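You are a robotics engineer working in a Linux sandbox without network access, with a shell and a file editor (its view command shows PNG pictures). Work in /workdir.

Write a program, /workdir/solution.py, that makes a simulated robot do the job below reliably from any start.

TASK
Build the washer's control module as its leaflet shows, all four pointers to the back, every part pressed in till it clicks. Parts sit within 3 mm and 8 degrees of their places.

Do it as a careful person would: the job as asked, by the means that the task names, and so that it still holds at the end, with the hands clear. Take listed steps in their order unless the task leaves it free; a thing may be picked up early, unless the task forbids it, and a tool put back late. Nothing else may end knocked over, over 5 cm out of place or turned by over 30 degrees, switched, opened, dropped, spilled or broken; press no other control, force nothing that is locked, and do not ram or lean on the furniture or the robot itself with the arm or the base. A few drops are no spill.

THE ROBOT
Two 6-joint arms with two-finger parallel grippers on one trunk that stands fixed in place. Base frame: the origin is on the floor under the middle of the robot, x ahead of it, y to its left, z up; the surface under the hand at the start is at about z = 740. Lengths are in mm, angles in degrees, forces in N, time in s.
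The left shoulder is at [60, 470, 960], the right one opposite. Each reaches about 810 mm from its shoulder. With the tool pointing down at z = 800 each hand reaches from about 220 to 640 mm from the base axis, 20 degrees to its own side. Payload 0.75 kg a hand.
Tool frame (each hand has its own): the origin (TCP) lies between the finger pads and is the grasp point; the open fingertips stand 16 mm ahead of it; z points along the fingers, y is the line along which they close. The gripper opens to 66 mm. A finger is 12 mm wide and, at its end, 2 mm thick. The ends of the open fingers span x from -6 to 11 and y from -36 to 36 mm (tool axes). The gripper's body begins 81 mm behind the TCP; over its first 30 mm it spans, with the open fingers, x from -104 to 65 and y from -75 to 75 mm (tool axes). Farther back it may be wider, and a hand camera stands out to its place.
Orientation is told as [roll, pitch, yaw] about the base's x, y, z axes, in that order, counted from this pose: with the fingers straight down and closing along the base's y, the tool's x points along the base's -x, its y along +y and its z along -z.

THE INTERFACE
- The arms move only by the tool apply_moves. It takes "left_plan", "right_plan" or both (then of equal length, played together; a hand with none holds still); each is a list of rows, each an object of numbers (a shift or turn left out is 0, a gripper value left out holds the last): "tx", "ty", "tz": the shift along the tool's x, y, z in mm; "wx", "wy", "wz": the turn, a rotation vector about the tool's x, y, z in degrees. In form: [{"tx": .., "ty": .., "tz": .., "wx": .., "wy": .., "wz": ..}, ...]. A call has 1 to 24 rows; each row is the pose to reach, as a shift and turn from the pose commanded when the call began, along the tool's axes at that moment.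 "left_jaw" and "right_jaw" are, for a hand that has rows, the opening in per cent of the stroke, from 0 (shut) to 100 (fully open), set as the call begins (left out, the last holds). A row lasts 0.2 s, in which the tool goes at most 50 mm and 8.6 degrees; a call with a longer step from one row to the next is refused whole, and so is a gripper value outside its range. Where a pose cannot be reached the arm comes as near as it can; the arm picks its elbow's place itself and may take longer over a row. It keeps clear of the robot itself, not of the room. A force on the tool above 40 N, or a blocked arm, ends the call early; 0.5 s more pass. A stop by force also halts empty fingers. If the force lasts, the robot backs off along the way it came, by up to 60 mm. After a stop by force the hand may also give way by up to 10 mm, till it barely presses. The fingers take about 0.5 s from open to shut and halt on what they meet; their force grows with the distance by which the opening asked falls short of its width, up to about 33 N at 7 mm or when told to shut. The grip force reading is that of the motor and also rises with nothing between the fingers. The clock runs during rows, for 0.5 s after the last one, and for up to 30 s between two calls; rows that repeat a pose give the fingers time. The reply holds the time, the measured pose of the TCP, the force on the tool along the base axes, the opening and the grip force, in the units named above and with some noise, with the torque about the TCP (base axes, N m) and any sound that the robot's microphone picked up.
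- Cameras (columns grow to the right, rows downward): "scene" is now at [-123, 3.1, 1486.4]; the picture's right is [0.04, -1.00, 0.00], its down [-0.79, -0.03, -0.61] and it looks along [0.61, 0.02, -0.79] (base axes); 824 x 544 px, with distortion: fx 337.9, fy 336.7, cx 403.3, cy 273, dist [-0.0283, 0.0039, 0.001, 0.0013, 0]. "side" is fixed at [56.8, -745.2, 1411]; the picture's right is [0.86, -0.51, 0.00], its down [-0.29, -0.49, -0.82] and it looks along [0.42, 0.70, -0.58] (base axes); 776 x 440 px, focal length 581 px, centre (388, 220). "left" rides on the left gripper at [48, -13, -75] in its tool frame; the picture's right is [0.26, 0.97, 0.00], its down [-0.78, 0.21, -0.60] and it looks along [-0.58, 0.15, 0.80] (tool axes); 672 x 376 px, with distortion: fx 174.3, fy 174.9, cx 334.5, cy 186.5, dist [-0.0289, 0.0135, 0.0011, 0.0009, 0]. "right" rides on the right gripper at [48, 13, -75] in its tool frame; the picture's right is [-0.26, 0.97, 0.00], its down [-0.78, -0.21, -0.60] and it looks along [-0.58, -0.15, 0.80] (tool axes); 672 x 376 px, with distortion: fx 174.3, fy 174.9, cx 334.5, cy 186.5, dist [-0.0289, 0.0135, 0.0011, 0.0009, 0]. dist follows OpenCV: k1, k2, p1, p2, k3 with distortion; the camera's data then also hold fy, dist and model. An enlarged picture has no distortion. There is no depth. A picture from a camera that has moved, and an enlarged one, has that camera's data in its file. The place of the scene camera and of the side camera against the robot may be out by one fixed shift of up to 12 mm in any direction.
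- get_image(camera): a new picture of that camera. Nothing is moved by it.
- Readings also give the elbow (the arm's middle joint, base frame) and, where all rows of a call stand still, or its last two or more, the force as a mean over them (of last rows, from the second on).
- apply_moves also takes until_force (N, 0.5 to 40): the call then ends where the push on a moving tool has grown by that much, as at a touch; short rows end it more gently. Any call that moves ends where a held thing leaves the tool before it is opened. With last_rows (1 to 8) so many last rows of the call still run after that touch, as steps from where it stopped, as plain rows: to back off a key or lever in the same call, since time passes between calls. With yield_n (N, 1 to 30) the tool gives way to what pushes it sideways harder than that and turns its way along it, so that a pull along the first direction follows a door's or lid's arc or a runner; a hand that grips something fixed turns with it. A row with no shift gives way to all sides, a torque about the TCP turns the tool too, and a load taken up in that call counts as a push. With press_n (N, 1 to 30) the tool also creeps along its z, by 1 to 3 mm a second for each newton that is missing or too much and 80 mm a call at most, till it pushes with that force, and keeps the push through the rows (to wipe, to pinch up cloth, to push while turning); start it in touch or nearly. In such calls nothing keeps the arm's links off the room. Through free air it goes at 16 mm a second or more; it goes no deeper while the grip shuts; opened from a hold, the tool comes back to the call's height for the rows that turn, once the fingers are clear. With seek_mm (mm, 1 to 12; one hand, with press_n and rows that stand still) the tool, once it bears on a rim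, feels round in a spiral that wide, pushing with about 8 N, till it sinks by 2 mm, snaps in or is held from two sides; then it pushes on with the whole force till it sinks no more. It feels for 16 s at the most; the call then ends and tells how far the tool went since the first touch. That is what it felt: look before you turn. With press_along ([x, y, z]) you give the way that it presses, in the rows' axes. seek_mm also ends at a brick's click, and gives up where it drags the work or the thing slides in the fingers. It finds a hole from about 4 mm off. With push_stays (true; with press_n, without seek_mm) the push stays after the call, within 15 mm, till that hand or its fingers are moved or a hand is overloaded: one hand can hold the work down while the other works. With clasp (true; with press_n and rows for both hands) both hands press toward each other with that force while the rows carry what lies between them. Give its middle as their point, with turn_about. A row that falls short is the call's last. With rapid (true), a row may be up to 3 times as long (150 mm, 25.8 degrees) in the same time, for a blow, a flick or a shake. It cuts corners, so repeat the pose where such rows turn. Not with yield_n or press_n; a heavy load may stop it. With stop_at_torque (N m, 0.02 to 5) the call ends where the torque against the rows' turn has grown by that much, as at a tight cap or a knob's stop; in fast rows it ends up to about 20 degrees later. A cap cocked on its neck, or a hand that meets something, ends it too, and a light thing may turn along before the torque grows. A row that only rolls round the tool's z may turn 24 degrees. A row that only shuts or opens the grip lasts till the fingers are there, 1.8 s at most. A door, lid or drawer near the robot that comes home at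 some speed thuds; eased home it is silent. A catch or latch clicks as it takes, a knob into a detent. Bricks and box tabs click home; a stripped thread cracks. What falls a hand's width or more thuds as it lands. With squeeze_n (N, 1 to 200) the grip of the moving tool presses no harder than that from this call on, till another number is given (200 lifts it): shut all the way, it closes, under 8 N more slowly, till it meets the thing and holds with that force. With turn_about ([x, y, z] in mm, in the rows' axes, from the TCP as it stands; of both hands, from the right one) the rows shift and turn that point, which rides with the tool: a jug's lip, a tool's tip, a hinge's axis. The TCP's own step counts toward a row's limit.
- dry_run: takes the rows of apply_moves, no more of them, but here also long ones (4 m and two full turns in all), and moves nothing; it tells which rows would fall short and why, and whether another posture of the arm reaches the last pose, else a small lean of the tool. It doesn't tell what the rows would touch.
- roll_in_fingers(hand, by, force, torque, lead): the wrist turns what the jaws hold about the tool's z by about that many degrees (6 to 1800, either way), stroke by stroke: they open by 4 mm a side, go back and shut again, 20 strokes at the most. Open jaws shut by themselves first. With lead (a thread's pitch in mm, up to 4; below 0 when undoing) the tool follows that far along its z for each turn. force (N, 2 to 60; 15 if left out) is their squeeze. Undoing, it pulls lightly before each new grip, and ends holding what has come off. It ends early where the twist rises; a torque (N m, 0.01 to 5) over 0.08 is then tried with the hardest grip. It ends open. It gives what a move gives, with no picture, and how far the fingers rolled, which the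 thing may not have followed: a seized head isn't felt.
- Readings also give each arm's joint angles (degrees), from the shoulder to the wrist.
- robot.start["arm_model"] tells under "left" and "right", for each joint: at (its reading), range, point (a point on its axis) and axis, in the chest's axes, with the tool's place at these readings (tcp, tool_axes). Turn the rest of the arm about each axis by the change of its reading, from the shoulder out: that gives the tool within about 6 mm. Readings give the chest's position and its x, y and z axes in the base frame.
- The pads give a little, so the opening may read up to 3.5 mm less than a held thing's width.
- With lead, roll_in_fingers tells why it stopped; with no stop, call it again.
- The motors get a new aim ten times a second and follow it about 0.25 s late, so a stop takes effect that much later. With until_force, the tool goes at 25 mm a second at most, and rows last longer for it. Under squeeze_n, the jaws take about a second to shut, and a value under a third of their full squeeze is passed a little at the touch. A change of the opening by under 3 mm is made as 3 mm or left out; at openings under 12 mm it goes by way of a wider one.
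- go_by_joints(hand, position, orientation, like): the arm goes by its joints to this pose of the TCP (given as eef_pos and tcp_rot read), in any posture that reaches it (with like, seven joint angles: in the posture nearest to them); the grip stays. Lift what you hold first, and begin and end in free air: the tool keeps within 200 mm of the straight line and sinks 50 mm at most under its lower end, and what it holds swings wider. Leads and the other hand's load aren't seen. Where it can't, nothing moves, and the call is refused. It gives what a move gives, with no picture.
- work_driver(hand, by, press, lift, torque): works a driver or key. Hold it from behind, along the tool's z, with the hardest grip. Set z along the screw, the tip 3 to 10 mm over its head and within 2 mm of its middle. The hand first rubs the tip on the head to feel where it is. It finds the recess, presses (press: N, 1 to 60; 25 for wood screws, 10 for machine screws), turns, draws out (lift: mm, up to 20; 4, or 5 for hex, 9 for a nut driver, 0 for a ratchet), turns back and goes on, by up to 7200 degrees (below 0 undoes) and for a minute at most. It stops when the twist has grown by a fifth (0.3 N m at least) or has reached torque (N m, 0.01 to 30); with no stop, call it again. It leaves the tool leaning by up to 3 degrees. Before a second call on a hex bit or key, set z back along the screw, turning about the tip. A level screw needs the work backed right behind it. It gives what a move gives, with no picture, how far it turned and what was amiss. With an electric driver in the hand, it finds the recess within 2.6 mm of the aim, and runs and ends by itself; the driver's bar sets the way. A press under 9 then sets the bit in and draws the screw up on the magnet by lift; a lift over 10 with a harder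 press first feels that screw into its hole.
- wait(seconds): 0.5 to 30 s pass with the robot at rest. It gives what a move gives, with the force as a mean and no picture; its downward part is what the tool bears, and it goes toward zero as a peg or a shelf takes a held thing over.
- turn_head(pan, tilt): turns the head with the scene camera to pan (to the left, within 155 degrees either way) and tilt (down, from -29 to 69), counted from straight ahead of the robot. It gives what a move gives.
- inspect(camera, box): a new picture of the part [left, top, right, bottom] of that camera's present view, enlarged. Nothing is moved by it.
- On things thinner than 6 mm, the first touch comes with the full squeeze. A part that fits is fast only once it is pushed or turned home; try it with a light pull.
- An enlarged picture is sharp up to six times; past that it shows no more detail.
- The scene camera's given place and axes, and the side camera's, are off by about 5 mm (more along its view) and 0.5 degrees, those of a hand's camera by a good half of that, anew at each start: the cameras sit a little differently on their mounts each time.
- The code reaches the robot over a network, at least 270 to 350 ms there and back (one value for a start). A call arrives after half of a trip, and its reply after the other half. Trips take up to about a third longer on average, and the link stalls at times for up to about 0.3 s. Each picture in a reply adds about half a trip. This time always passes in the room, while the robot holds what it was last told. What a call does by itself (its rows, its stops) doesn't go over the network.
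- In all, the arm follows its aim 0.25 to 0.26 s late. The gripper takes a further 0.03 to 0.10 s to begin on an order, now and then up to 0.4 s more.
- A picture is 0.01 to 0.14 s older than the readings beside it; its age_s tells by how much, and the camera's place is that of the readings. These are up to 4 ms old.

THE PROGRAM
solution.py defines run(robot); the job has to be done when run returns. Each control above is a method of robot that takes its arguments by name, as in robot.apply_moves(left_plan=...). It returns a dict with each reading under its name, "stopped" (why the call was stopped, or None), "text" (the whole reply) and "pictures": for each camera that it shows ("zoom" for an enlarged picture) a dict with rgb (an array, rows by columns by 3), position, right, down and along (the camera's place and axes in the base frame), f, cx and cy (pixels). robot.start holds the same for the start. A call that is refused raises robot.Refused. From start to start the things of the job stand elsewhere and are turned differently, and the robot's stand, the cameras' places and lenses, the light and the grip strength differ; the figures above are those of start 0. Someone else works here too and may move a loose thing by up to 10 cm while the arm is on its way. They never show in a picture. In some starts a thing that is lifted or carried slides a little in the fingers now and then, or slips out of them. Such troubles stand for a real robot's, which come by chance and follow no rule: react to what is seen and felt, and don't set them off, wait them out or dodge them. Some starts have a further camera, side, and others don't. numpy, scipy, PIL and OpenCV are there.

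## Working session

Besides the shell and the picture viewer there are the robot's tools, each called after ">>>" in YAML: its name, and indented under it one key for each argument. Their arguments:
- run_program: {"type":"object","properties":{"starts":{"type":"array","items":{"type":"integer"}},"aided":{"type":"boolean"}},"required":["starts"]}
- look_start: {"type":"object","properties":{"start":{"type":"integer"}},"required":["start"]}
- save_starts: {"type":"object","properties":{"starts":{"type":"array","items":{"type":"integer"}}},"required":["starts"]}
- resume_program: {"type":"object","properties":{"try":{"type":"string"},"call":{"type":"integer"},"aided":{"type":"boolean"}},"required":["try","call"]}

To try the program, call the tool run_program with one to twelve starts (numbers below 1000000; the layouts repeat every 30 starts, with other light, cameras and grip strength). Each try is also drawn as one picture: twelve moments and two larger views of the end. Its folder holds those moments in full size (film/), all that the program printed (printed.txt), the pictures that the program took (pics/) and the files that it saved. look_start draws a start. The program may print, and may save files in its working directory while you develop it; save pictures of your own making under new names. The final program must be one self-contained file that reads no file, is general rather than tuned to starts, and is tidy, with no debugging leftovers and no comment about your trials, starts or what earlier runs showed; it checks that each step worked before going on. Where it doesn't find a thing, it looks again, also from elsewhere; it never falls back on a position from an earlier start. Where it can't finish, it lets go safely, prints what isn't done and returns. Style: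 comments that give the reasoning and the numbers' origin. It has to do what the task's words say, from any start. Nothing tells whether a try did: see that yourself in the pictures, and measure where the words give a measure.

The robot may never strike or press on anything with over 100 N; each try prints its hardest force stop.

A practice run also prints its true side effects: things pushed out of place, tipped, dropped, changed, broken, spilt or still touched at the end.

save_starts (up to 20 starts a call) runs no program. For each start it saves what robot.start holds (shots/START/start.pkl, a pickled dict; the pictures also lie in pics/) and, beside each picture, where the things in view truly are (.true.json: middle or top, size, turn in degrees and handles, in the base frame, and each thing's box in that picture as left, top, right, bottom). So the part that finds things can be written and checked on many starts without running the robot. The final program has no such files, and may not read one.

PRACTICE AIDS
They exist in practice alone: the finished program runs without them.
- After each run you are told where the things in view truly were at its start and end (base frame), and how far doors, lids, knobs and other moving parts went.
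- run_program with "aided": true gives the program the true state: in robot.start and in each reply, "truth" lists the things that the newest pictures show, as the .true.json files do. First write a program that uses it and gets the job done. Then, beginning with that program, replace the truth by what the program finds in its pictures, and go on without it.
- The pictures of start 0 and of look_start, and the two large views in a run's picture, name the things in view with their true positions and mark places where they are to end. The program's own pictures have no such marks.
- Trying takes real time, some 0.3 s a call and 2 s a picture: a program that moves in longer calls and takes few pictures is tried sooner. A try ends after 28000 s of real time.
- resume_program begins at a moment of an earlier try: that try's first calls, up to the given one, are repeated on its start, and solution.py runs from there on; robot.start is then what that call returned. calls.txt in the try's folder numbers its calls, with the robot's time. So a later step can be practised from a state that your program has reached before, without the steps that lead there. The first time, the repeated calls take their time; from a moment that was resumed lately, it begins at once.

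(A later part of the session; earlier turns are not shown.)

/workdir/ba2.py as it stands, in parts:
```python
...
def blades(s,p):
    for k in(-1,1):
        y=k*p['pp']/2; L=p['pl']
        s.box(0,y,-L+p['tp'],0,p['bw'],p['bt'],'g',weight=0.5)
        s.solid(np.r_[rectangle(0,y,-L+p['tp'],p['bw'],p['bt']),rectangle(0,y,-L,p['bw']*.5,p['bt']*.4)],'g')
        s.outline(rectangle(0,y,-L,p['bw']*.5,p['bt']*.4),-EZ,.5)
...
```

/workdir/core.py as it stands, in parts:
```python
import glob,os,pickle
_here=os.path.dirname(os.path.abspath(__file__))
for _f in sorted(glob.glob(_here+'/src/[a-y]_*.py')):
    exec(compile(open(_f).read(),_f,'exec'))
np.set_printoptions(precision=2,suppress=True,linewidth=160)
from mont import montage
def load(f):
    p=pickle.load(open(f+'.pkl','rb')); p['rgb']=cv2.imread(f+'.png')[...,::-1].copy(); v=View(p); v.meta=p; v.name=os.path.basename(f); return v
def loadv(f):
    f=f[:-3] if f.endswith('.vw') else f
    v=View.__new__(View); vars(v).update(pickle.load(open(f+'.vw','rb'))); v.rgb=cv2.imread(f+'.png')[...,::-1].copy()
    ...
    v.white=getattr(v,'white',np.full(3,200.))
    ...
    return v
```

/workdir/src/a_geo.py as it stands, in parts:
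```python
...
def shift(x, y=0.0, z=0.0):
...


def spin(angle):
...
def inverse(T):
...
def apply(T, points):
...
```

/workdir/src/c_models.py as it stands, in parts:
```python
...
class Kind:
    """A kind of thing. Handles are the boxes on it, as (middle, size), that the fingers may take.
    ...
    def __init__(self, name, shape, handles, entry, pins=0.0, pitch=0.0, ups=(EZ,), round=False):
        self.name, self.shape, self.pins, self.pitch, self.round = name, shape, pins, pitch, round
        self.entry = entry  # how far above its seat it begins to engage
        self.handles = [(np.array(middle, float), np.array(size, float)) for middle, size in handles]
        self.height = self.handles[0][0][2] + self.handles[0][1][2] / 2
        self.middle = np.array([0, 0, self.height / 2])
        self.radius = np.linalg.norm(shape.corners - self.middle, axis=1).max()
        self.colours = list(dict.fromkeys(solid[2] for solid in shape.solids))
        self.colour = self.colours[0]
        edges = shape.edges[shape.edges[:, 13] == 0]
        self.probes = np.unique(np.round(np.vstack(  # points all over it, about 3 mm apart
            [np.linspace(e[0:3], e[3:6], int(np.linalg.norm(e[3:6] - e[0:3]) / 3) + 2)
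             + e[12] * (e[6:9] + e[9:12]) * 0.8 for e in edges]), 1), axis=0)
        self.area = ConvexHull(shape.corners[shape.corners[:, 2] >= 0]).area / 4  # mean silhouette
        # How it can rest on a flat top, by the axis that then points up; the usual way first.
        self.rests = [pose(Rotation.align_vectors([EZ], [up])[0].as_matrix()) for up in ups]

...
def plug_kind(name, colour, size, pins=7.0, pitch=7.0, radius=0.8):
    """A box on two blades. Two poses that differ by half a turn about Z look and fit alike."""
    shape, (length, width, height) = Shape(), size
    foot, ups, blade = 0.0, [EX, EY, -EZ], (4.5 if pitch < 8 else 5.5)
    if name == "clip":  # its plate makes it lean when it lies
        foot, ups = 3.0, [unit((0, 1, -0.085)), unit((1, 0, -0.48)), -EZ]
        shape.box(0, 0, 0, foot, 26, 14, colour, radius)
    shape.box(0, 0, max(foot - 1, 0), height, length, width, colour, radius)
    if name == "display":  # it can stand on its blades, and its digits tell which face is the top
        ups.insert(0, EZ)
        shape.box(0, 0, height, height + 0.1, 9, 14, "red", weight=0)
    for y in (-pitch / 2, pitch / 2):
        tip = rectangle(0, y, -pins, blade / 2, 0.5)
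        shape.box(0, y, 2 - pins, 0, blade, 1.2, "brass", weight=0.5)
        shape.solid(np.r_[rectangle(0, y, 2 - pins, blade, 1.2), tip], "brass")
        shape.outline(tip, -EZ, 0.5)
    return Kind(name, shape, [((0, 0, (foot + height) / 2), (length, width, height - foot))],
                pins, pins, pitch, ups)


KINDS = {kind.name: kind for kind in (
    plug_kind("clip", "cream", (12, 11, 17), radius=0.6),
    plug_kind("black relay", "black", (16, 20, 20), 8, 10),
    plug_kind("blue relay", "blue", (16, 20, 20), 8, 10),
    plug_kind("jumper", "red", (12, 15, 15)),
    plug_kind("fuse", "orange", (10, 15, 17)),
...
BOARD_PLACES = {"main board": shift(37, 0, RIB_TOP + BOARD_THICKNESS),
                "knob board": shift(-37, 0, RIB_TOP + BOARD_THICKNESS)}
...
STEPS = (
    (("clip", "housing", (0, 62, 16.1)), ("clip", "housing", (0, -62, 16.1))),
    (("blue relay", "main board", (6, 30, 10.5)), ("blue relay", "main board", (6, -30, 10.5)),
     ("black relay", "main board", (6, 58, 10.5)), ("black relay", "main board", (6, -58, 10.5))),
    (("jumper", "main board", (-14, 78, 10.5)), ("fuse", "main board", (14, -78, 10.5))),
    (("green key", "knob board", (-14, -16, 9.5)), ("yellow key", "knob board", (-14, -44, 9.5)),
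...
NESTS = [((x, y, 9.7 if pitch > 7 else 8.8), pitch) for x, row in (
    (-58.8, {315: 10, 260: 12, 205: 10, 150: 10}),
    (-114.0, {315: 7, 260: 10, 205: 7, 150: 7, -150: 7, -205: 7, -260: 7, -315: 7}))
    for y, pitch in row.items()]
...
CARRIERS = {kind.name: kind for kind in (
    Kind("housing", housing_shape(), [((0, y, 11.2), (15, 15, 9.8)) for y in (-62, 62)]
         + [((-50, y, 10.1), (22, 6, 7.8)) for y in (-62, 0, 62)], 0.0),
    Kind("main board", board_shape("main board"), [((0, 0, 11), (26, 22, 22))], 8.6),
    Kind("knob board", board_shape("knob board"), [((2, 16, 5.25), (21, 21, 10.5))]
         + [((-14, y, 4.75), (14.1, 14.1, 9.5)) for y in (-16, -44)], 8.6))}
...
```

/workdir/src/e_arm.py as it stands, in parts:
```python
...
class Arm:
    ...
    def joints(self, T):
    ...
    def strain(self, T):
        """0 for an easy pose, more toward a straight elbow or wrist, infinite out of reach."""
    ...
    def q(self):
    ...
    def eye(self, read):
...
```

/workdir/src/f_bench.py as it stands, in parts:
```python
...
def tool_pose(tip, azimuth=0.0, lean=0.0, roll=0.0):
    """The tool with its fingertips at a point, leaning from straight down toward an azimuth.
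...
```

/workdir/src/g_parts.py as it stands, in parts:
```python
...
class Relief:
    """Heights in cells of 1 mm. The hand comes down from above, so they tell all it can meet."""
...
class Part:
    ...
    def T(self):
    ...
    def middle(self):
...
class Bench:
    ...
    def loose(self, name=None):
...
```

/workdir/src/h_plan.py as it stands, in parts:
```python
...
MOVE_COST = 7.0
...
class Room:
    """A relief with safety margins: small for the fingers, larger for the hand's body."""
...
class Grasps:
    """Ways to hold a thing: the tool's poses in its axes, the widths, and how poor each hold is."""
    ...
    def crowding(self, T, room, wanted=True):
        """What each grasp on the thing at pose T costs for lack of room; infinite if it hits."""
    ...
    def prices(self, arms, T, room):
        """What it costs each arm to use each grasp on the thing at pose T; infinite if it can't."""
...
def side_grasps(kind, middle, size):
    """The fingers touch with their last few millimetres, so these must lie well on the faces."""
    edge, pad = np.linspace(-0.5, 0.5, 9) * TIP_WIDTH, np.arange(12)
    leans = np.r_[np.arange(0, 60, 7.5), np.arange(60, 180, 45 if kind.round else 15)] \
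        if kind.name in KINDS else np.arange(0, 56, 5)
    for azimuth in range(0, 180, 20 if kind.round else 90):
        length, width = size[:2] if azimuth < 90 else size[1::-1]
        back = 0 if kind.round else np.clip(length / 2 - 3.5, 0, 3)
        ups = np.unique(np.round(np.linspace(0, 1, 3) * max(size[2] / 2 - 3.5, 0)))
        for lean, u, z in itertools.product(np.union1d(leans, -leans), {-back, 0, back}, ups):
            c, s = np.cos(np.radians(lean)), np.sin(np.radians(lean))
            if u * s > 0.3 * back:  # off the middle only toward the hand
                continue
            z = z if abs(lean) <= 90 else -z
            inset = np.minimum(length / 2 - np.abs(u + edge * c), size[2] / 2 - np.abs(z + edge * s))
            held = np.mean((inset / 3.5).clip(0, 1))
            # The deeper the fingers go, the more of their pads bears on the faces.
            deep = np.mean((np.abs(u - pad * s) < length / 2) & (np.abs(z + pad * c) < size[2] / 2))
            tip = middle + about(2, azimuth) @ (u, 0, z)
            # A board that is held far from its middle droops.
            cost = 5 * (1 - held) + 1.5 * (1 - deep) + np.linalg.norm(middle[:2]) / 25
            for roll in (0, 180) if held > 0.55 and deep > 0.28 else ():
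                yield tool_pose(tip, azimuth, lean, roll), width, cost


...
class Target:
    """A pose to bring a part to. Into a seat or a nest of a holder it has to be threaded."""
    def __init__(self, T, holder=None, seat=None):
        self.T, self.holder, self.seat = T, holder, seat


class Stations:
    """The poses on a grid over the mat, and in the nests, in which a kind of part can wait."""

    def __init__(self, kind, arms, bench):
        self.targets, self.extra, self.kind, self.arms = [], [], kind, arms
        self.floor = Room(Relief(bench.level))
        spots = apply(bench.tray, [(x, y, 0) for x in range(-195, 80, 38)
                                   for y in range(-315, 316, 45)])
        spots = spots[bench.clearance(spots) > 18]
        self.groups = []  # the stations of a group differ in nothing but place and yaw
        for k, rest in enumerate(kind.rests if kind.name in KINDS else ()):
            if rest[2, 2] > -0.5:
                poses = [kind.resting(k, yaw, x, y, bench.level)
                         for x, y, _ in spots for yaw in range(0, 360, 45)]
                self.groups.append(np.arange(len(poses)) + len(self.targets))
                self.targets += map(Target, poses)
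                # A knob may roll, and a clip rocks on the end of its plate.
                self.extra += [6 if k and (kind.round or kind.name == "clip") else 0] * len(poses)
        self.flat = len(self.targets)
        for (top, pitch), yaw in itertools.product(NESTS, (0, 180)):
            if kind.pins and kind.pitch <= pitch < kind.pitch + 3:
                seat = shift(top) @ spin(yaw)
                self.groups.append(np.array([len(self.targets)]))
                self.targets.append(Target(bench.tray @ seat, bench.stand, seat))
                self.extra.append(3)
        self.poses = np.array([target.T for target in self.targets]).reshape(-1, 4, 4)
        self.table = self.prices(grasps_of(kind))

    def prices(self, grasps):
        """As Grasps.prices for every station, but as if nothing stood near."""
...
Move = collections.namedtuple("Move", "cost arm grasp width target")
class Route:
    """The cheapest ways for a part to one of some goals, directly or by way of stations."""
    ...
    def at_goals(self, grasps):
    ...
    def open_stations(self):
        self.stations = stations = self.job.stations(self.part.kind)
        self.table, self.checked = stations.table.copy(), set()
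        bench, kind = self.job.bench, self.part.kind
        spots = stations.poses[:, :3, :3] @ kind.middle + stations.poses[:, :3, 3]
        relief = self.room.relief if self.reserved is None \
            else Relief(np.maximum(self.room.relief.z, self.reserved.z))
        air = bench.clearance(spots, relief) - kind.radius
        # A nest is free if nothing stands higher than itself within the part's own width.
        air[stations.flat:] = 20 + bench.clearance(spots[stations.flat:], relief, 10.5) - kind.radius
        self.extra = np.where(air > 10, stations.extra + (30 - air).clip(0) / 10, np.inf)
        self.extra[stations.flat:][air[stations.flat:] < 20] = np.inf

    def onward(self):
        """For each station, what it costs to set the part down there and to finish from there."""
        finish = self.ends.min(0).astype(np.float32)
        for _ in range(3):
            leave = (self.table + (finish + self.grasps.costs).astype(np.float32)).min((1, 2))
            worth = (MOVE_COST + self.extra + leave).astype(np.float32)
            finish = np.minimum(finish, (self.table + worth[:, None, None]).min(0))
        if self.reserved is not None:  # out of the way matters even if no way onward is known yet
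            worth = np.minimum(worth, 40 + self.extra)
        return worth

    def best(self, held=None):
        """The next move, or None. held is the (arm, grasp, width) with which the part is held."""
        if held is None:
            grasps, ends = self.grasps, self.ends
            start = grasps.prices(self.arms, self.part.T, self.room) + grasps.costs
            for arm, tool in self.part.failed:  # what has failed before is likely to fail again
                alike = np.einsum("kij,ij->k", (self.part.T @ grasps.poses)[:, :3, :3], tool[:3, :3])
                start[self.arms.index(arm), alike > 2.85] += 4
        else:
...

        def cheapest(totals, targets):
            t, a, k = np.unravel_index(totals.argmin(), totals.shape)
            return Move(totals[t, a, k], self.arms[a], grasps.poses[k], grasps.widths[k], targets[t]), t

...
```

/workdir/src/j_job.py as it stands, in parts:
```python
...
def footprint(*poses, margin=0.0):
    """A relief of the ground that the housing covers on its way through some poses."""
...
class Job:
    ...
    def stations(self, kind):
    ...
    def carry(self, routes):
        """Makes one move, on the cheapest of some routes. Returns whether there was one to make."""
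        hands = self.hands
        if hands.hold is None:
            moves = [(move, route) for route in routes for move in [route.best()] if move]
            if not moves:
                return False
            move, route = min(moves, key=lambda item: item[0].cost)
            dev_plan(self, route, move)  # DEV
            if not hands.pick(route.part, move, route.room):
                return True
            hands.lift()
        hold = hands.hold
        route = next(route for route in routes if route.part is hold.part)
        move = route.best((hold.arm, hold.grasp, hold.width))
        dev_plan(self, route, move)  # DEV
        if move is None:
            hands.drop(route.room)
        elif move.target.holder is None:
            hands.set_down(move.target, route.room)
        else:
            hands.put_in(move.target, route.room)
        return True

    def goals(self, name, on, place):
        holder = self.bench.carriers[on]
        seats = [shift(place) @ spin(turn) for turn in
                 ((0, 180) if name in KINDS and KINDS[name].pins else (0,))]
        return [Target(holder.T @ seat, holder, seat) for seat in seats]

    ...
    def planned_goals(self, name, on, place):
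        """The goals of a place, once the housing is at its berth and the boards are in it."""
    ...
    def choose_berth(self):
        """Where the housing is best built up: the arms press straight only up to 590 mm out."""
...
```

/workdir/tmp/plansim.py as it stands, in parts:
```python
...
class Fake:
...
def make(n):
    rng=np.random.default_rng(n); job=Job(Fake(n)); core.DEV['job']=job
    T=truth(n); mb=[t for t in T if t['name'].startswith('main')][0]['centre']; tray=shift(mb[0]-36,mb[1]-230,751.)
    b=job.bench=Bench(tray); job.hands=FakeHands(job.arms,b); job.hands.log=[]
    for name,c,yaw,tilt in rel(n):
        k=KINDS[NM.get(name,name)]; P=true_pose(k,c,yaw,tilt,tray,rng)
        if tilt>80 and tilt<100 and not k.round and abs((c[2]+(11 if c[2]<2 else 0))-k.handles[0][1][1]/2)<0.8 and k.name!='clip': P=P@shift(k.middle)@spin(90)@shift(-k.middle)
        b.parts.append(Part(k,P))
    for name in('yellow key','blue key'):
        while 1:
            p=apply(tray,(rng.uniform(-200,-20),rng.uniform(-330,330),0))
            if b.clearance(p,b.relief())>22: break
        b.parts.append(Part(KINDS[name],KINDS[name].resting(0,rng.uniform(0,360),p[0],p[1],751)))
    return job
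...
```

```bash
cd /workdir && cat > tmp/dbg.py <<'E'
from plansim import *
job=make(0); b=job.bench; job.berth=b.tray@shift(-75,30); h=b.carriers['housing']
def info(part,goals,res=None):
    r=Route(job,part,goals,res); g=r.grasps
    st=g.prices(job.arms,part.T,r.room)
    ax=np.abs(g.poses[:,:3,1]).argmax(1)
    print(part.kind.name,apply(inverse(b.tray),part.middle),'start',[(np.isfinite(st[a])&(ax==k)).sum() for a in(0,1) for k in range(3)],'ends',[(np.isfinite(r.ends[:,a]).any(0)&(ax==k)).sum() for a in(0,1) for k in range(3)], r.best() and r.best().cost)
    if r.stations: print('  stations',len(r.extra),np.isfinite(r.extra).sum(),np.isfinite(r.onward()).sum(), r.extra[r.stations.flat:], r.onward()[r.stations.flat:])
for p in b.loose('clip'): info(p,job.planned_goals(*STEPS[0][1]),footprint(h.T,job.berth,margin=15))
h.own=job.berth
for n in BOARD_PLACES: b.carriers[n].holder=h; b.carriers[n].own=BOARD_PLACES[n]
for p in b.loose('blue relay'):
    for pl in STEPS[1][:2]: info(p,job.goals(*pl))
for p in b.loose('black relay'):
    for pl in STEPS[1][2:]: info(p,job.goals(*pl))
for p in b.loose('green key'): info(p,job.goals(*STEPS[3][0]))
E
cd tmp && python dbg.py 2>&1 | sed 's/np.int64//g'
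```

```text
clip [-148.55  -42.45    6.76] start [(0), (0), (15), (0), (13), (33)] ends [(76), (0), (0), (176), (186), (0)] None
  stations 1438 170 170 [3.   3.   3.   3.    inf  inf 3.   3.   3.29 3.29 3.   3.    inf  inf] [12.37 12.37 12.37 12.37   inf   inf 11.72 11.72 12.01 12.01 11.72 11.72   inf   inf]
clip [-171.14 -140.3     6.76] start [(0), (0), (0), (0), (23), (37)] ends [(76), (0), (0), (176), (186), (0)] 16.434905020032325
  stations 1438 186 186 [3.   3.   3.   3.    inf  inf 3.   3.   3.29 3.29 3.   3.    inf  inf] [12.37 12.37 12.37 12.37   inf   inf 11.72 11.72 12.01 12.01 11.72 11.72   inf   inf]
blue relay [-16.69 291.06   8.  ] start [(0), (89), (30), (0), (0), (0)] ends [(168), (136), (0), (96), (52), (0)] 3.569764545604885
blue relay [-16.69 291.06   8.  ] start [(0), (89), (30), (0), (0), (0)] ends [(94), (56), (0), (168), (140), (0)] 3.5403920438024716
blue relay [-28.57 116.27   8.  ] start [(0), (0), (0), (0), (0), (0)] ends [(168), (136), (0), (96), (52), (0)] None
blue relay [-28.57 116.27   8.  ] start [(0), (0), (0), (0), (0), (0)] ends [(94), (56), (0), (168), (140), (0)] None
black relay [116.03 260.15   0.94] start [(0), (27), (0), (0), (0), (0)] ends [(196), (192), (0), (84), (0), (0)] 1.9350377889883683
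black relay [116.03 260.15   0.94] start [(0), (27), (0), (0), (0), (0)] ends [(72), (0), (0), (204), (204), (0)] 13.359114826749739
  stations 1434 504 486 [ 3.  3.  3.  3.  3.  3. inf inf  3.  3.] [11.42 11.42 11.42 11.42 11.42 11.42   inf   inf 11.42 11.42]
black relay [-81.03 145.51   8.  ] start [(0), (50), (1), (0), (0), (0)] ends [(196), (192), (0), (84), (0), (0)] None
  stations 1434 506 488 [3.   3.   3.   3.   3.   3.   3.68 3.68 3.   3.  ] [10.25 10.25 10.25 10.25 10.25 10.25 10.93 10.93 10.25 10.25]
black relay [-81.03 145.51   8.  ] start [(0), (50), (1), (0), (0), (0)] ends [(72), (0), (0), (204), (204), (0)] None
  stations 1434 506 488 [3.   3.   3.   3.   3.   3.   3.68 3.68 3.   3.  ] [11.42 11.42 11.42 11.42 11.42 11.42 12.1  12.1  11.42 11.42]
green key [ 116.77 -129.61   -0.89] start [(0), (0), (0), (0), (18), (0)] ends [(212), (170), (0), (210), (176), (0)] None
  stations 1438 780 762 [3.   3.   3.   3.   3.55 3.55 3.   3.   3.   3.   3.   3.    inf  inf] [10.8  10.8  10.8  10.8  11.35 11.35 10.75 10.75 10.75 10.75 10.75 10.75   inf   inf]
```

```bash
cd /workdir && python - <<'E'
p='src/h_plan.py'; s=open(p).read()
a=s.index("        def cheapest(totals, targets):")
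s=s[:a]+'''        def cheapest(totals, target):
            a, k = np.unravel_index(totals.argmin(), totals.shape)
            return Move(totals[a, k], self.arms[a], grasps.poses[k], grasps.widths[k], target)

        move = min((cheapest(start + end + (0 if self.reserved is None else np.inf), goal)
                    for end, goal in zip(ends, self.goals)), key=lambda move: move.cost)
        if move.cost > MOVE_COST + 2 and np.isfinite(start).any() and self.part.kind.name in KINDS:
            if self.stations is None:
                self.open_stations()
            first = self.table if held is None else self.stations.prices(grasps)
            finish = self.finish()
            hopes = (start + first).min((1, 2)) + self.worth(finish)
            # The table knows no neighbours, so the most hopeful stations are priced anew.
            for t in np.argsort(hopes)[:30]:
                if not hopes[t] < move.cost - 0.7:
                    break
                target = self.stations.targets[t]
                self.table[t] = self.grasps.prices(self.arms, target.T, self.room)
                there = self.table[t] if held is None \\
                    else grasps.prices(self.arms, target.T, self.room)
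                move = min(move, cheapest(start + there + self.worth(finish, t), target),
                           key=lambda move: move.cost)
        return move if np.isfinite(move.cost) else None
'''
a=s.index("    def onward(self):"); b=s.index("    def best(self, held=None):")
s=s[:a]+'''    def worth(self, finish, which=np.s_[:]):
        """What it costs to set the part down at stations, and to finish from there."""
        leave = (self.table[which] + np.float32(finish + self.grasps.costs)).min((-2, -1))
        if self.reserved is not None:  # out of the way matters even if no way onward is known yet
            leave = np.minimum(leave, 30)
        return np.float32(MOVE_COST + self.extra[which] + leave)

    def finish(self):
        """What it costs to finish with each arm and grasp, over two more stations at the most."""
        finish = self.ends.min(0)
        for _ in range(2):
            finish = np.minimum(finish, (self.table + self.worth(finish)[:, None, None]).min(0))
        return finish

'''+s[b:]
s=s.replace("        self.table, self.checked = stations.table.copy(), set()\n","        self.table = stations.table.copy()\n")
open(p,'w').write(s)
p='tmp/plansim.py'; s=open(p).read()
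s=s.replace("if tilt>80 and tilt<100 and not k.round and abs((c[2]+(11 if c[2]<2 else 0))-k.handles[0][1][1]/2)<0.8 and k.name!='clip':","if k.name=='clip' and tilt<105 or tilt>80 and tilt<100 and not k.round and abs((c[2]+(11 if c[2]<3.5 else 0))-k.handles[0][1][1]/2)<0.8:")
open(p,'w').write(s)
E
(python tmp/plansim.py 0 1 2 3 4 5 6 7 8 9 > tmp/ps1.txt 2>&1 &  python tmp/plansim.py 10 11 12 13 14 15 16 17 18 19 > tmp/ps2.txt 2>&1; wait); cat tmp/ps1.txt tmp/ps2.txt
```

```text
0 tray [520. -30.] berth [445.   0.] moves 19 27s FAILS ['clear', 'blue relay', 'black relay', 'green key'] 
    cclix>m kknoy>m | mboay:1 kboax:1 cclix:6 cclix:5 brely:4 brely:4 jjumy:3 ffusy>n ffusx:1 ykeyy:3 bkeyy>m bkeyy:5 ddisx:1 kknoy:0 kknox:0 kknox:1 ddiax:1
1 tray [620.  70.] berth [485. 100.] moves 22 26s FAILS ['clear', 'clip', 'blue relay', 'jumper', 'fuse'] 
    cclix>m brely>n kknoy>m kknoy>m ddisx>m bkeyy>m | mboay:0 kboay:5 cclix:9 brely:3 brelx:0 brely:5 gkeyy>n gkeyx:2 ykeyy:5 bkeyy:5 ddisx:1 kknoy:0 kknox:1 kknox:1 ddiay>m ddiax:1
2 tray [520.  70.] berth [445.  40.] moves 21 18s FAILS ['clear', 'fuse'] 
    cclix>m jjumy>n | mboay:0 kboax:2 cclix:4 cclix:4 brely:3 brely:4 brely:5 brely:5 jjumx:1 gkeyz>m gkeyx:3 ykeyy:5 bkeyy:5 ddisy>m ddisy:1 kknoy:0 kknox:1 kknox:2 ddiax:1
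3 tray [520. 170.] berth [490. 155.] moves 20 25s FAILS ['jumper', 'fuse', 'green key'] 
    ddisy>m | mboay:0 kboax:6 cclix:5 cclix>m cclix:6 brely:3 brelz>m brelx:2 brely:5 brely:5 ykeyy>m ykeyy:3 bkeyy>m bkeyy:5 ddisy:1 kknoy:0 kknox:0 kknox:3 ddiax:0
4 tray [520. -30.] berth [430.   0.] moves 18 17s FAILS ['clear', 'blue relay', 'blue relay', 'fuse'] 
    brely>n ddiay>m | mboay:0 kboax:1 cclix:4 cclix:5 brelx:0 brely>n brelx:1 jjumy:4 gkeyy:4 ykeyy:5 bkeyy:5 ddisx:1 kknoy:0 kknox:1 kknox:1 ddiax:0
5 tray [620. 120.] berth [485.  90.] moves 26 24s FAILS ['clear', 'blue relay', 'jumper'] 
    cclix>m brelz>m kknoy>m kknoy>m ykeyy>m | mboay:0 kboay:4 cclix:5 cclix:3 brely:4 brely:6 brelx:2 ffusz>m ffusx>m ffusx>n ffusx:3 gkeyz>m gkeyx:3 ykeyy:5 bkeyy>m bkeyy:5 ddisy:1 kknoy:0 kknox:1 kknox:1 ddiax:1
6 tray [520.  70.] berth [475. 100.] moves 23 17s FAILS ['green key'] 
    brely>n ddisy>m | mboay:0 kboax:3 cclix:4 cclix>m cclix:3 brely:4 brely:4 brelx:0 brely:5 jjumy:5 ffusy>n ffusx>m ffusx:2 ykeyy:3 bkeyy:5 ddisy:1 kknoy:0 kknox:0 kknox:1 ddiay>m ddiax:0
7 tray [570. -30.] berth [435. -30.] moves 19 19s FAILS ['clear', 'blue relay', 'blue relay', 'fuse', 'green key', 'display'] 
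    kknoy>m kknoy>m | mboay:1 kboay:1 cclix>m cclix:4 cclix>m cclix:3 brely:2 brely>n brelx:2 jjumy:3 ykeyy:3 bkeyy>m bkeyy:5 kknoy:0 kknox:0 kknox:1 ddiay:0
8 tray [520.  70.] berth [475. 100.] moves 21 14s FAILS ['clear', 'fuse'] 
    | mboay:0 kboax:3 cclix>m cclix:4 cclix:4 brely:4 brely:7 brely:5 brelz>m brelx:2 jjumy:3 gkeyz>m gkeyx:3 ykeyy:8 bkeyy:5 ddisx:1 kknoy:1 kknox:4 kknoy>m kknox:1 ddiax:1
9 tray [520.  20.] berth [430.   5.] moves 22 15s FAILS ['black relay'] 
    brely>n kknoy>m kknoy>m | mboay:0 kboax:1 cclix:6 cclix:5 brely:4 brelz>m brelx:2 brelx:0 jjumy:3 ffusy:4 gkeyy:4 ykeyy:5 bkeyy>m bkeyy:5 ddisy:1 kknoy:0 kknox:1 kknox:1 ddiax:1
10 tray [520. -80.] berth [415. -50.] moves 26 31s FAILS ['jumper', 'display'] 
    cclix>m brely>n brely>n ffusy>n ddiay>m kknoy>m | mboay:1 kboay:1 cclix>m cclix:4 cclix:5 brelx:1 brely>n brelx:1 brelx:0 brely>n brelx:2 ffusx:1 gkeyy:3 ykeyy>m ykeyy:5 bkeyy:5 kknoy:0 kknox:1 kknoy:3 ddiay:0
11 tray [520.  20.] berth [430.   5.] moves 18 19s FAILS ['clear', 'blue relay', 'blue relay', 'jumper', 'fuse'] 
    bkeyy>m | mboay:0 kboax:1 cclix>m cclix:4 cclix>m cclix:4 brely:2 brely>n brelx:1 gkeyy:3 ykeyy:6 bkeyy:5 ddisy:1 kknoy:0 kknox:1 kknoy:1 ddiax:1
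12 tray [570.  70.] berth [435. 100.] moves 20 23s FAILS ['clip', 'green key', 'display'] 
    brely>n ffusy>n ykeyy>m | mboay:0 kboax:2 cclix:4 brelx:0 brely:5 brely:7 brelz>m brelx:2 jjumy:3 ffusx:1 ykeyy:3 bkeyy>m bkeyy:5 kknoy:0 kknox:1 kknoy:2 ddiax:1
13 tray [520.  70.] berth [460. 100.] moves 27 24s FAILS ['clip'] 
    cclix>m brely>n gkeyy>n | mboay:0 kboax:3 cclix>m cclix:4 brely:4 brely:6 brelx:0 brely:5 jjumy>n jjumx:1 ffusy>n ffusx>m ffusx:2 gkeyx:1 ykeyy:5 bkeyy>m bkeyy:5 ddisy>m ddisy:1 kknoy:0 kknox:2 kknox:2 ddiay>m ddiay:1
14 tray [520.  70.] berth [460. 100.] moves 21 13s FAILS ['fuse'] 
    bkeyy>m | mboay:0 kboax:3 cclix>m cclix:4 cclix>m cclix:3 brely:4 brely:4 brely:4 brely:6 jjumz>m jjumx:2 gkeyy:6 ykeyy:5 bkeyy:5 ddisy:1 kknoy:1 kknox:3 kknoy:3 ddiax:0
15 tray [520.  70.] berth [460. 100.] moves 22 15s FAILS ['clear', 'black relay'] 
    cclix>m brelz>m | mboay:0 kboax:3 cclix:5 cclix>m cclix:4 brely:4 brelz>m brelx:2 brelx:2 jjumy:3 ffusy:4 gkeyy:3 ykeyy:5 bkeyy:5 ddisy:1 kknoy:1 kknox:2 kknox:1 ddiay>m ddiax:1
16 tray [520. -30.] berth [430.   0.] moves 21 17s FAILS ['clear', 'fuse', 'green key'] 
    brely>n kknoy>m kknoy>m | mboay:0 kboax:1 cclix>m cclix:4 cclix:5 brelx:0 brely:4 brely:6 brelz>m brelx:2 jjumy:4 ykeyy:3 bkeyy:5 ddisy:1 kknoy:0 kknox:0 kknox:1 ddiax:1
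17 tray [520.  70.] berth [475. 100.] moves 18 16s FAILS ['clear', 'clip', 'jumper', 'fuse'] 
    brely>n ykeyy>m | mboay:0 kboax:3 cclix>m cclix:4 brely:5 brely:5 brelx:0 brely:4 gkeyy:4 ykeyy:5 bkeyy:5 ddisx:1 kknoy:0 kknox:1 kknoy:5 ddiax:1
18 tray [520.  70.] berth [460. 100.] moves 19 24s FAILS ['clear', 'black relay', 'jumper', 'fuse', 'display'] 
    kknox>m gkeyy>n ykeyy>m | mboay:0 kboax:3 cclix:5 cclix:4 brely:4 brelz>m brelx:2 brely:6 gkeyx:1 ykeyy:5 bkeyy>m bkeyy:5 kknoy:0 kknox:4 kknoy:2 ddiay:0
19 tray [520.  70.] berth [460. 100.] moves 22 18s FAILS ['clear', 'black relay', 'fuse'] 
    kknox>m ykeyy>m | mboay:0 kboax:3 cclix>m cclix:5 cclix>m cclix:3 brely:4 brelz>m brelx:2 brely:6 jjumy:3 gkeyy:4 ykeyy:5 bkeyy>m bkeyy:5 ddisy:1 kknoy:1 kknox:2 kknox:1 ddiax:2
```

```bash
cd /workdir && cat > tmp/diag.py <<'E'
from plansim import *
import io,contextlib
def info(job,part,goals,res=None):
    b=job.bench; r=Route(job,part,goals,res); g=r.grasps
    st=g.prices(job.arms,part.T,r.room); tools=part.T@g.poses
    ik=np.array([np.isfinite(a.strain(tools))&(tools[:,2,2]<-.5) for a in job.arms]).any(0)
    cr=np.isfinite(g.crowding(part.T,r.room)); fl=np.isfinite(g.crowding(part.T,Room(Relief(apply(part.T,part.kind.probes)[:,2].min()))))
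    m=r.best(); ax=np.abs(g.poses[:,:3,1]).argmax(1)
    near=sorted([(round(np.linalg.norm(p.middle-part.middle)),p.kind.name) for p in b.parts if p is not part])[0]
    print('  ',part.kind.name,apply(inverse(b.tray),part.middle).round(0),'z-axis',part.T[:3,2].round(1),'ik',ik.sum(),'floor',fl.sum(),'room',cr.sum(),'ik&floor',(ik&fl).sum(),'start',[int((np.isfinite(st).any(0)&(ax==k)).sum()) for k in range(3)],'ends',np.isfinite(r.ends).sum(),'best',m and round(m.cost,1),near)
for n in map(int,sys.argv[1:]):
    job=make(n); b=job.bench
    with contextlib.redirect_stdout(io.StringIO()): job.berth=job.choose_berth()
    print(n); h=b.carriers['housing']
    for p in b.loose():
        pl=[q for q in itertools.chain(*STEPS) if q[0]==p.kind.name][0]
        r=Route(job,p,job.planned_goals(*pl))
        if not np.isfinite(r.grasps.prices(job.arms,p.T,r.room)).any() or r.best() is None: info(job,p,job.planned_goals(*pl))
E
cd tmp; (python diag.py 0 1 2 3 4 > ps1.txt 2>&1 &  python diag.py 7 8 11 17 19 > ps2.txt 2>&1; wait); cat ps1.txt ps2.txt
```

```text
0
   blue relay [-29. 116.   8.] z-axis [ 0.4 -0.9  0. ] ik 80 floor 144 room 96 ik&floor 73 start [0, 42, 8] ends 498 best None (60, 'black relay')
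   black relay [-81. 146.   8.] z-axis [ 1.  -0.1  0. ] ik 108 floor 144 room 83 ik&floor 97 start [0, 59, 3] ends 460 best None (60, 'blue relay')
   green key [ 117. -130.   -1.] z-axis [0.8 0.1 0.6] ik 74 floor 128 room 18 ik&floor 28 start [0, 18, 0] ends 868 best None (214, 'blue key')
1
   clip [ -39. -214.    7.] z-axis [ 0.7  0.7 -0.1] ik 0 floor 90 room 77 ik&floor 0 start [0, 0, 0] ends 534 best None (89, 'knob')
   blue relay [-31. 259.   8.] z-axis [ 0.8 -0.6  0. ] ik 88 floor 144 room 84 ik&floor 81 start [0, 37, 2] ends 472 best None (79, 'black relay')
2
   fuse [-33. 118.   5.] z-axis [ 0.4 -0.9  0. ] ik 102 floor 115 room 86 ik&floor 83 start [0, 49, 26] ends 378 best None (76, 'green key')
   green key [-99.  80.   6.] z-axis [ 0.6 -0.8  0. ] ik 86 floor 123 room 114 ik&floor 72 start [0, 30, 41] ends 850 best None (39, 'blue key')
3
   green key [-175. -336.    6.] z-axis [-0.9 -0.3  0. ] ik 116 floor 123 room 67 ik&floor 97 start [0, 35, 32] ends 656 best None (83, 'knob')
4
   blue relay [-11. 331.   8.] z-axis [1.  0.2 0. ] ik 120 floor 144 room 89 ik&floor 113 start [0, 58, 31] ends 610 best None (50, 'blue key')
   fuse [-76. 385.  -6.] z-axis [-0.9  0.4  0. ] ik 90 floor 115 room 7 ik&floor 63 start [0, 0, 6] ends 502 best None (86, 'blue relay')
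7
   blue relay [-126.   23.    8.] z-axis [ 0.8 -0.6  0. ] ik 48 floor 144 room 132 ik&floor 45 start [0, 31, 12] ends 560 best None (52, 'knob')
   blue relay [-33. 137.   8.] z-axis [ 1.  -0.2  0. ] ik 60 floor 144 room 88 ik&floor 53 start [0, 30, 0] ends 560 best None (57, 'blue key')
   fuse [-129. -135.    5.] z-axis [-0.6 -0.8  0. ] ik 101 floor 115 room 32 ik&floor 79 start [0, 0, 32] ends 520 best None (33, 'clip')
   display [111. 195.   3.] z-axis [-0.9 -0.3  0. ] ik 0 floor 162 room 27 ik&floor 0 start [0, 0, 0] ends 888 best None (132, 'blue key')
   green key [-173.  -23.    6.] z-axis [0.7 0.7 0. ] ik 70 floor 123 room 114 ik&floor 61 start [0, 22, 39] ends 886 best None (45, 'knob')
8
   fuse [-105.  -53.    5.] z-axis [ 1.  -0.3  0. ] ik 100 floor 115 room 123 ik&floor 73 start [0, 44, 42] ends 268 best None (76, 'clip')
11
   blue relay [106. 287.   8.] z-axis [ 1.  -0.2  0. ] ik 33 floor 144 room 24 ik&floor 33 start [0, 6, 0] ends 624 best None (124, 'black relay')
   jumper [-109.  332.    6.] z-axis [-1.   0.1  0. ] ik 96 floor 123 room 20 ik&floor 77 start [0, 0, 20] ends 614 best None (78, 'black relay')
   fuse [-215.  290.    5.] z-axis [-1.  0.  0.] ik 106 floor 115 room 119 ik&floor 79 start [0, 43, 35] ends 504 best None (39, 'black relay')
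17
   clip [-128. -212.    7.] z-axis [ 1.  -0.2 -0.1] ik 86 floor 90 room 0 ik&floor 77 start [0, 0, 0] ends 548 best None (84, 'dial')
   jumper [-101.   24.    6.] z-axis [ 0.5 -0.9  0. ] ik 94 floor 123 room 104 ik&floor 85 start [0, 46, 34] ends 612 best None (42, 'black relay')
19
   black relay [128.  32.  -1.] z-axis [-0. -0. -1.] ik 0 floor 168 room 15 ik&floor 0 start [0, 0, 0] ends 586 best None (235, 'knob')
```

```bash
cd /workdir && python - <<'E'
p='src/h_plan.py'; s=open(p).read()
s=s.replace('''    def best(self, held=None):
        """The next move, or None. held is the (arm, grasp, width) with which the part is held."""
        if held is None:
            grasps, ends = self.grasps, self.ends
            start = grasps.prices(self.arms, self.part.T, self.room) + grasps.costs
            for arm, tool in self.part.failed:  # what has failed before is likely to fail again
                alike = np.einsum("kij,ij->k", (self.part.T @ grasps.poses)[:, :3, :3], tool[:3, :3])
                start[self.arms.index(arm), alike > 2.85] += 4
        else:
            grasps = Grasps([held[1]], [held[2]], [0])
            start = np.array([[0 if arm is held[0] else np.inf] for arm in self.arms])
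            ends = self.at_goals(grasps)

        def cheapest(totals, target):
            a, k = np.unravel_index(totals.argmin(), totals.shape)
            return Move(totals[a, k], self.arms[a], grasps.poses[k], grasps.widths[k], target)
''','''    def best(self, hold=None):
        """The next move, or None. If the part is in a hand, the move goes on from that hold."""
        move = min((self.best_as(turn, hold) for turn in self.part.kind.turns),
                   key=lambda move: move.cost)
        return move if np.isfinite(move.cost) else None

    def best_as(self, turn, hold):
        """The best move if the part is taken to be turned about its Z, which makes no odds."""
        if hold is None:
            grasps, ends, T = self.grasps, self.ends, self.part.T @ turn
            start = grasps.prices(self.arms, T, self.room) + grasps.costs
            for arm, tool in self.part.failed:  # what has failed before is likely to fail again
                alike = np.einsum("kij,ij->k", (T @ grasps.poses)[:, :3, :3], tool[:3, :3])
                start[self.arms.index(arm), alike > 2.85] += 4
        else:
            grasps = Grasps([turn @ hold.grasp], [hold.width], [0])
            start = np.array([[0 if arm is hold.arm else np.inf] for arm in self.arms])
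            ends = self.at_goals(grasps)

        def cheapest(totals, target):
            a, k = np.unravel_index(totals.argmin(), totals.shape)
            return Move(totals[a, k], self.arms[a], turn @ grasps.poses[k], grasps.widths[k],
                        target.turned(turn))
''')
a=s.index("    def best_as")
s=s[:a]+s[a:].replace("held is None","hold is None").replace("        return move if np.isfinite(move.cost) else None\n","        return move\n")
s=s.replace('''        self.T, self.holder, self.seat = T, holder, seat
''','''        self.T, self.holder, self.seat = T, holder, seat

    def turned(self, turn):
        return Target(self.T @ turn, self.holder, self.holder and self.seat @ turn)
''')
s=s.replace('''        for (top, pitch), yaw in itertools.product(NESTS, (0, 180)):
            if kind.pins and kind.pitch <= pitch < kind.pitch + 3:
                seat = shift(top) @ spin(yaw)''','''        for (top, pitch), turn in itertools.product(NESTS, kind.turns):
            if kind.pins and kind.pitch <= pitch < kind.pitch + 3:
                seat = shift(top) @ turn''')
s=s.replace('''            cost = 5 * (1 - held) + 1.5 * (1 - deep) + np.linalg.norm(middle[:2]) / 25
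''','''            cost = 5 * (1 - held) + 1.5 * (1 - deep) + np.linalg.norm(middle[:2]) / 25 \\
                + 4 * (kind.name == "clip" and middle[2] < 3)
''').replace("# A board that is held far from its middle droops.","# A board that is held far from its middle droops; a clip's plate is thin.")
open(p,'w').write(s)
p='src/c_models.py'; s=open(p).read()
s=s.replace('''        self.entry = entry  # how far above its seat it begins to engage
''','''        self.entry = entry  # how far above its seat it begins to engage
        self.turns = [np.eye(4), spin(180)] if pins else [np.eye(4)]  # these look and fit alike
''')
s=s.replace('''    """A box on two blades. Two poses that differ by half a turn about Z look and fit alike."""''','''    """A box on two blades."""''')
s=s.replace('''    return Kind(name, shape, [((0, 0, (foot + height) / 2), (length, width, height - foot))],
                pins, pins, pitch, ups)''','''    handles = [((0, 0, (foot + height) / 2), (length, width, height - foot))]
    if name == "clip":  # the pads may reach over the edges of its plate
        handles.append(((0, 0, foot / 2), (26, 14, 12)))
    return Kind(name, shape, handles, pins, pins, pitch, ups)''')
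open(p,'w').write(s)
p='src/j_job.py'; s=open(p).read()
s=s.replace("route.best((hold.arm, hold.grasp, hold.width))","route.best(hold)")
s=s.replace('''        seats = [shift(place) @ spin(turn) for turn in
                 ((0, 180) if name in KINDS and KINDS[name].pins else (0,))]
        return [Target(holder.T @ seat, holder, seat) for seat in seats]''','''        goal = Target(holder.T @ shift(place), holder, shift(place))
        return [goal.turned(turn) for turn in {**KINDS, **CARRIERS}[name].turns]''')
open(p,'w').write(s)
E
cd tmp; python - <<'E'
from plansim import *
job=make(7); b=job.bench; p=b.loose('display')[0]; a=job.arms[0]; print(a.shoulder,p.middle,p.T[:3,2])
for lean in (40,45,50,55,60):
    T=tool_pose(p.middle,20,lean,0); print(lean,a.joints(T),a.strain(T), np.linalg.norm(T[:3,3]-200*T[:3,2]-a.shoulder))
for n in range(20): print(Fake(n).start['arm_model']['left']['point'][1],Fake(n).start['chest position'],end='; ')
E
```

```text
[ 60. 470. 960.] [681.24 164.63 754.  ] [-0.94 -0.34  0.  ]
40 [35.51   nan   nan   nan   nan   nan] inf 607.1860443535722
45 [ 36.62  76.01  26.74 -44.36  57.62  74.66] inf 600.3089598178232
50 [ 37.66  74.15  33.27 -52.84  54.31  83.02] inf 594.6827393227136
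55 [ 38.63  73.71  37.18 -61.24  52.92  90.94] inf 590.3864838919201
60 [ 39.5   74.14  39.52 -69.32  52.9   98.29] inf 587.4823531849726
[60.0, 470.0, 0.0] [-0.0, 0.0, 960.1]; [60.0, 470.0, 0.0] [-0.1, -0.1, 960.1]; [60.0, 470.0, 0.0] [0.0, 0.0, 960.0]; [60.0, 470.0, 0.0] [0.1, -0.1, 960.1]; [60.0, 470.0, 0.0] [0.0, 0.0, 960.0]; [60.0, 470.0, 0.0] [0.1, 0.0, 959.9]; [60.0, 470.0, 0.0] [0.1, 0.1, 960.0]; [60.0, 470.0, 0.0] [-0.2, 0.0, 960.1]; [60.0, 470.0, 0.0] [0.1, 0.1, 960.1]; [60.0, 470.0, 0.0] [-0.1, -0.2, 960.0]; [60.0, 470.0, 0.0] [-0.0, -0.0, 959.9]; [60.0, 470.0, 0.0] [0.1, -0.0, 960.0]; [60.0, 470.0, 0.0] [-0.2, -0.3, 959.9]; [60.0, 470.0, 0.0] [-0.3, 0.0, 960.1]; [60.0, 470.0, 0.0] [-0.1, 0.1, 959.8]; [60.0, 470.0, 0.0] [-0.1, -0.1, 960.1]; [60.0, 470.0, 0.0] [0.0, 0.1, 960.0]; [60.0, 470.0, 0.0] [-0.1, 0.0, 960.0]; [60.0, 470.0, 0.0] [0.1, 0.0, 959.9]; [60.0, 470.0, 0.0] [0.1, -0.3, 960.1]; 
```

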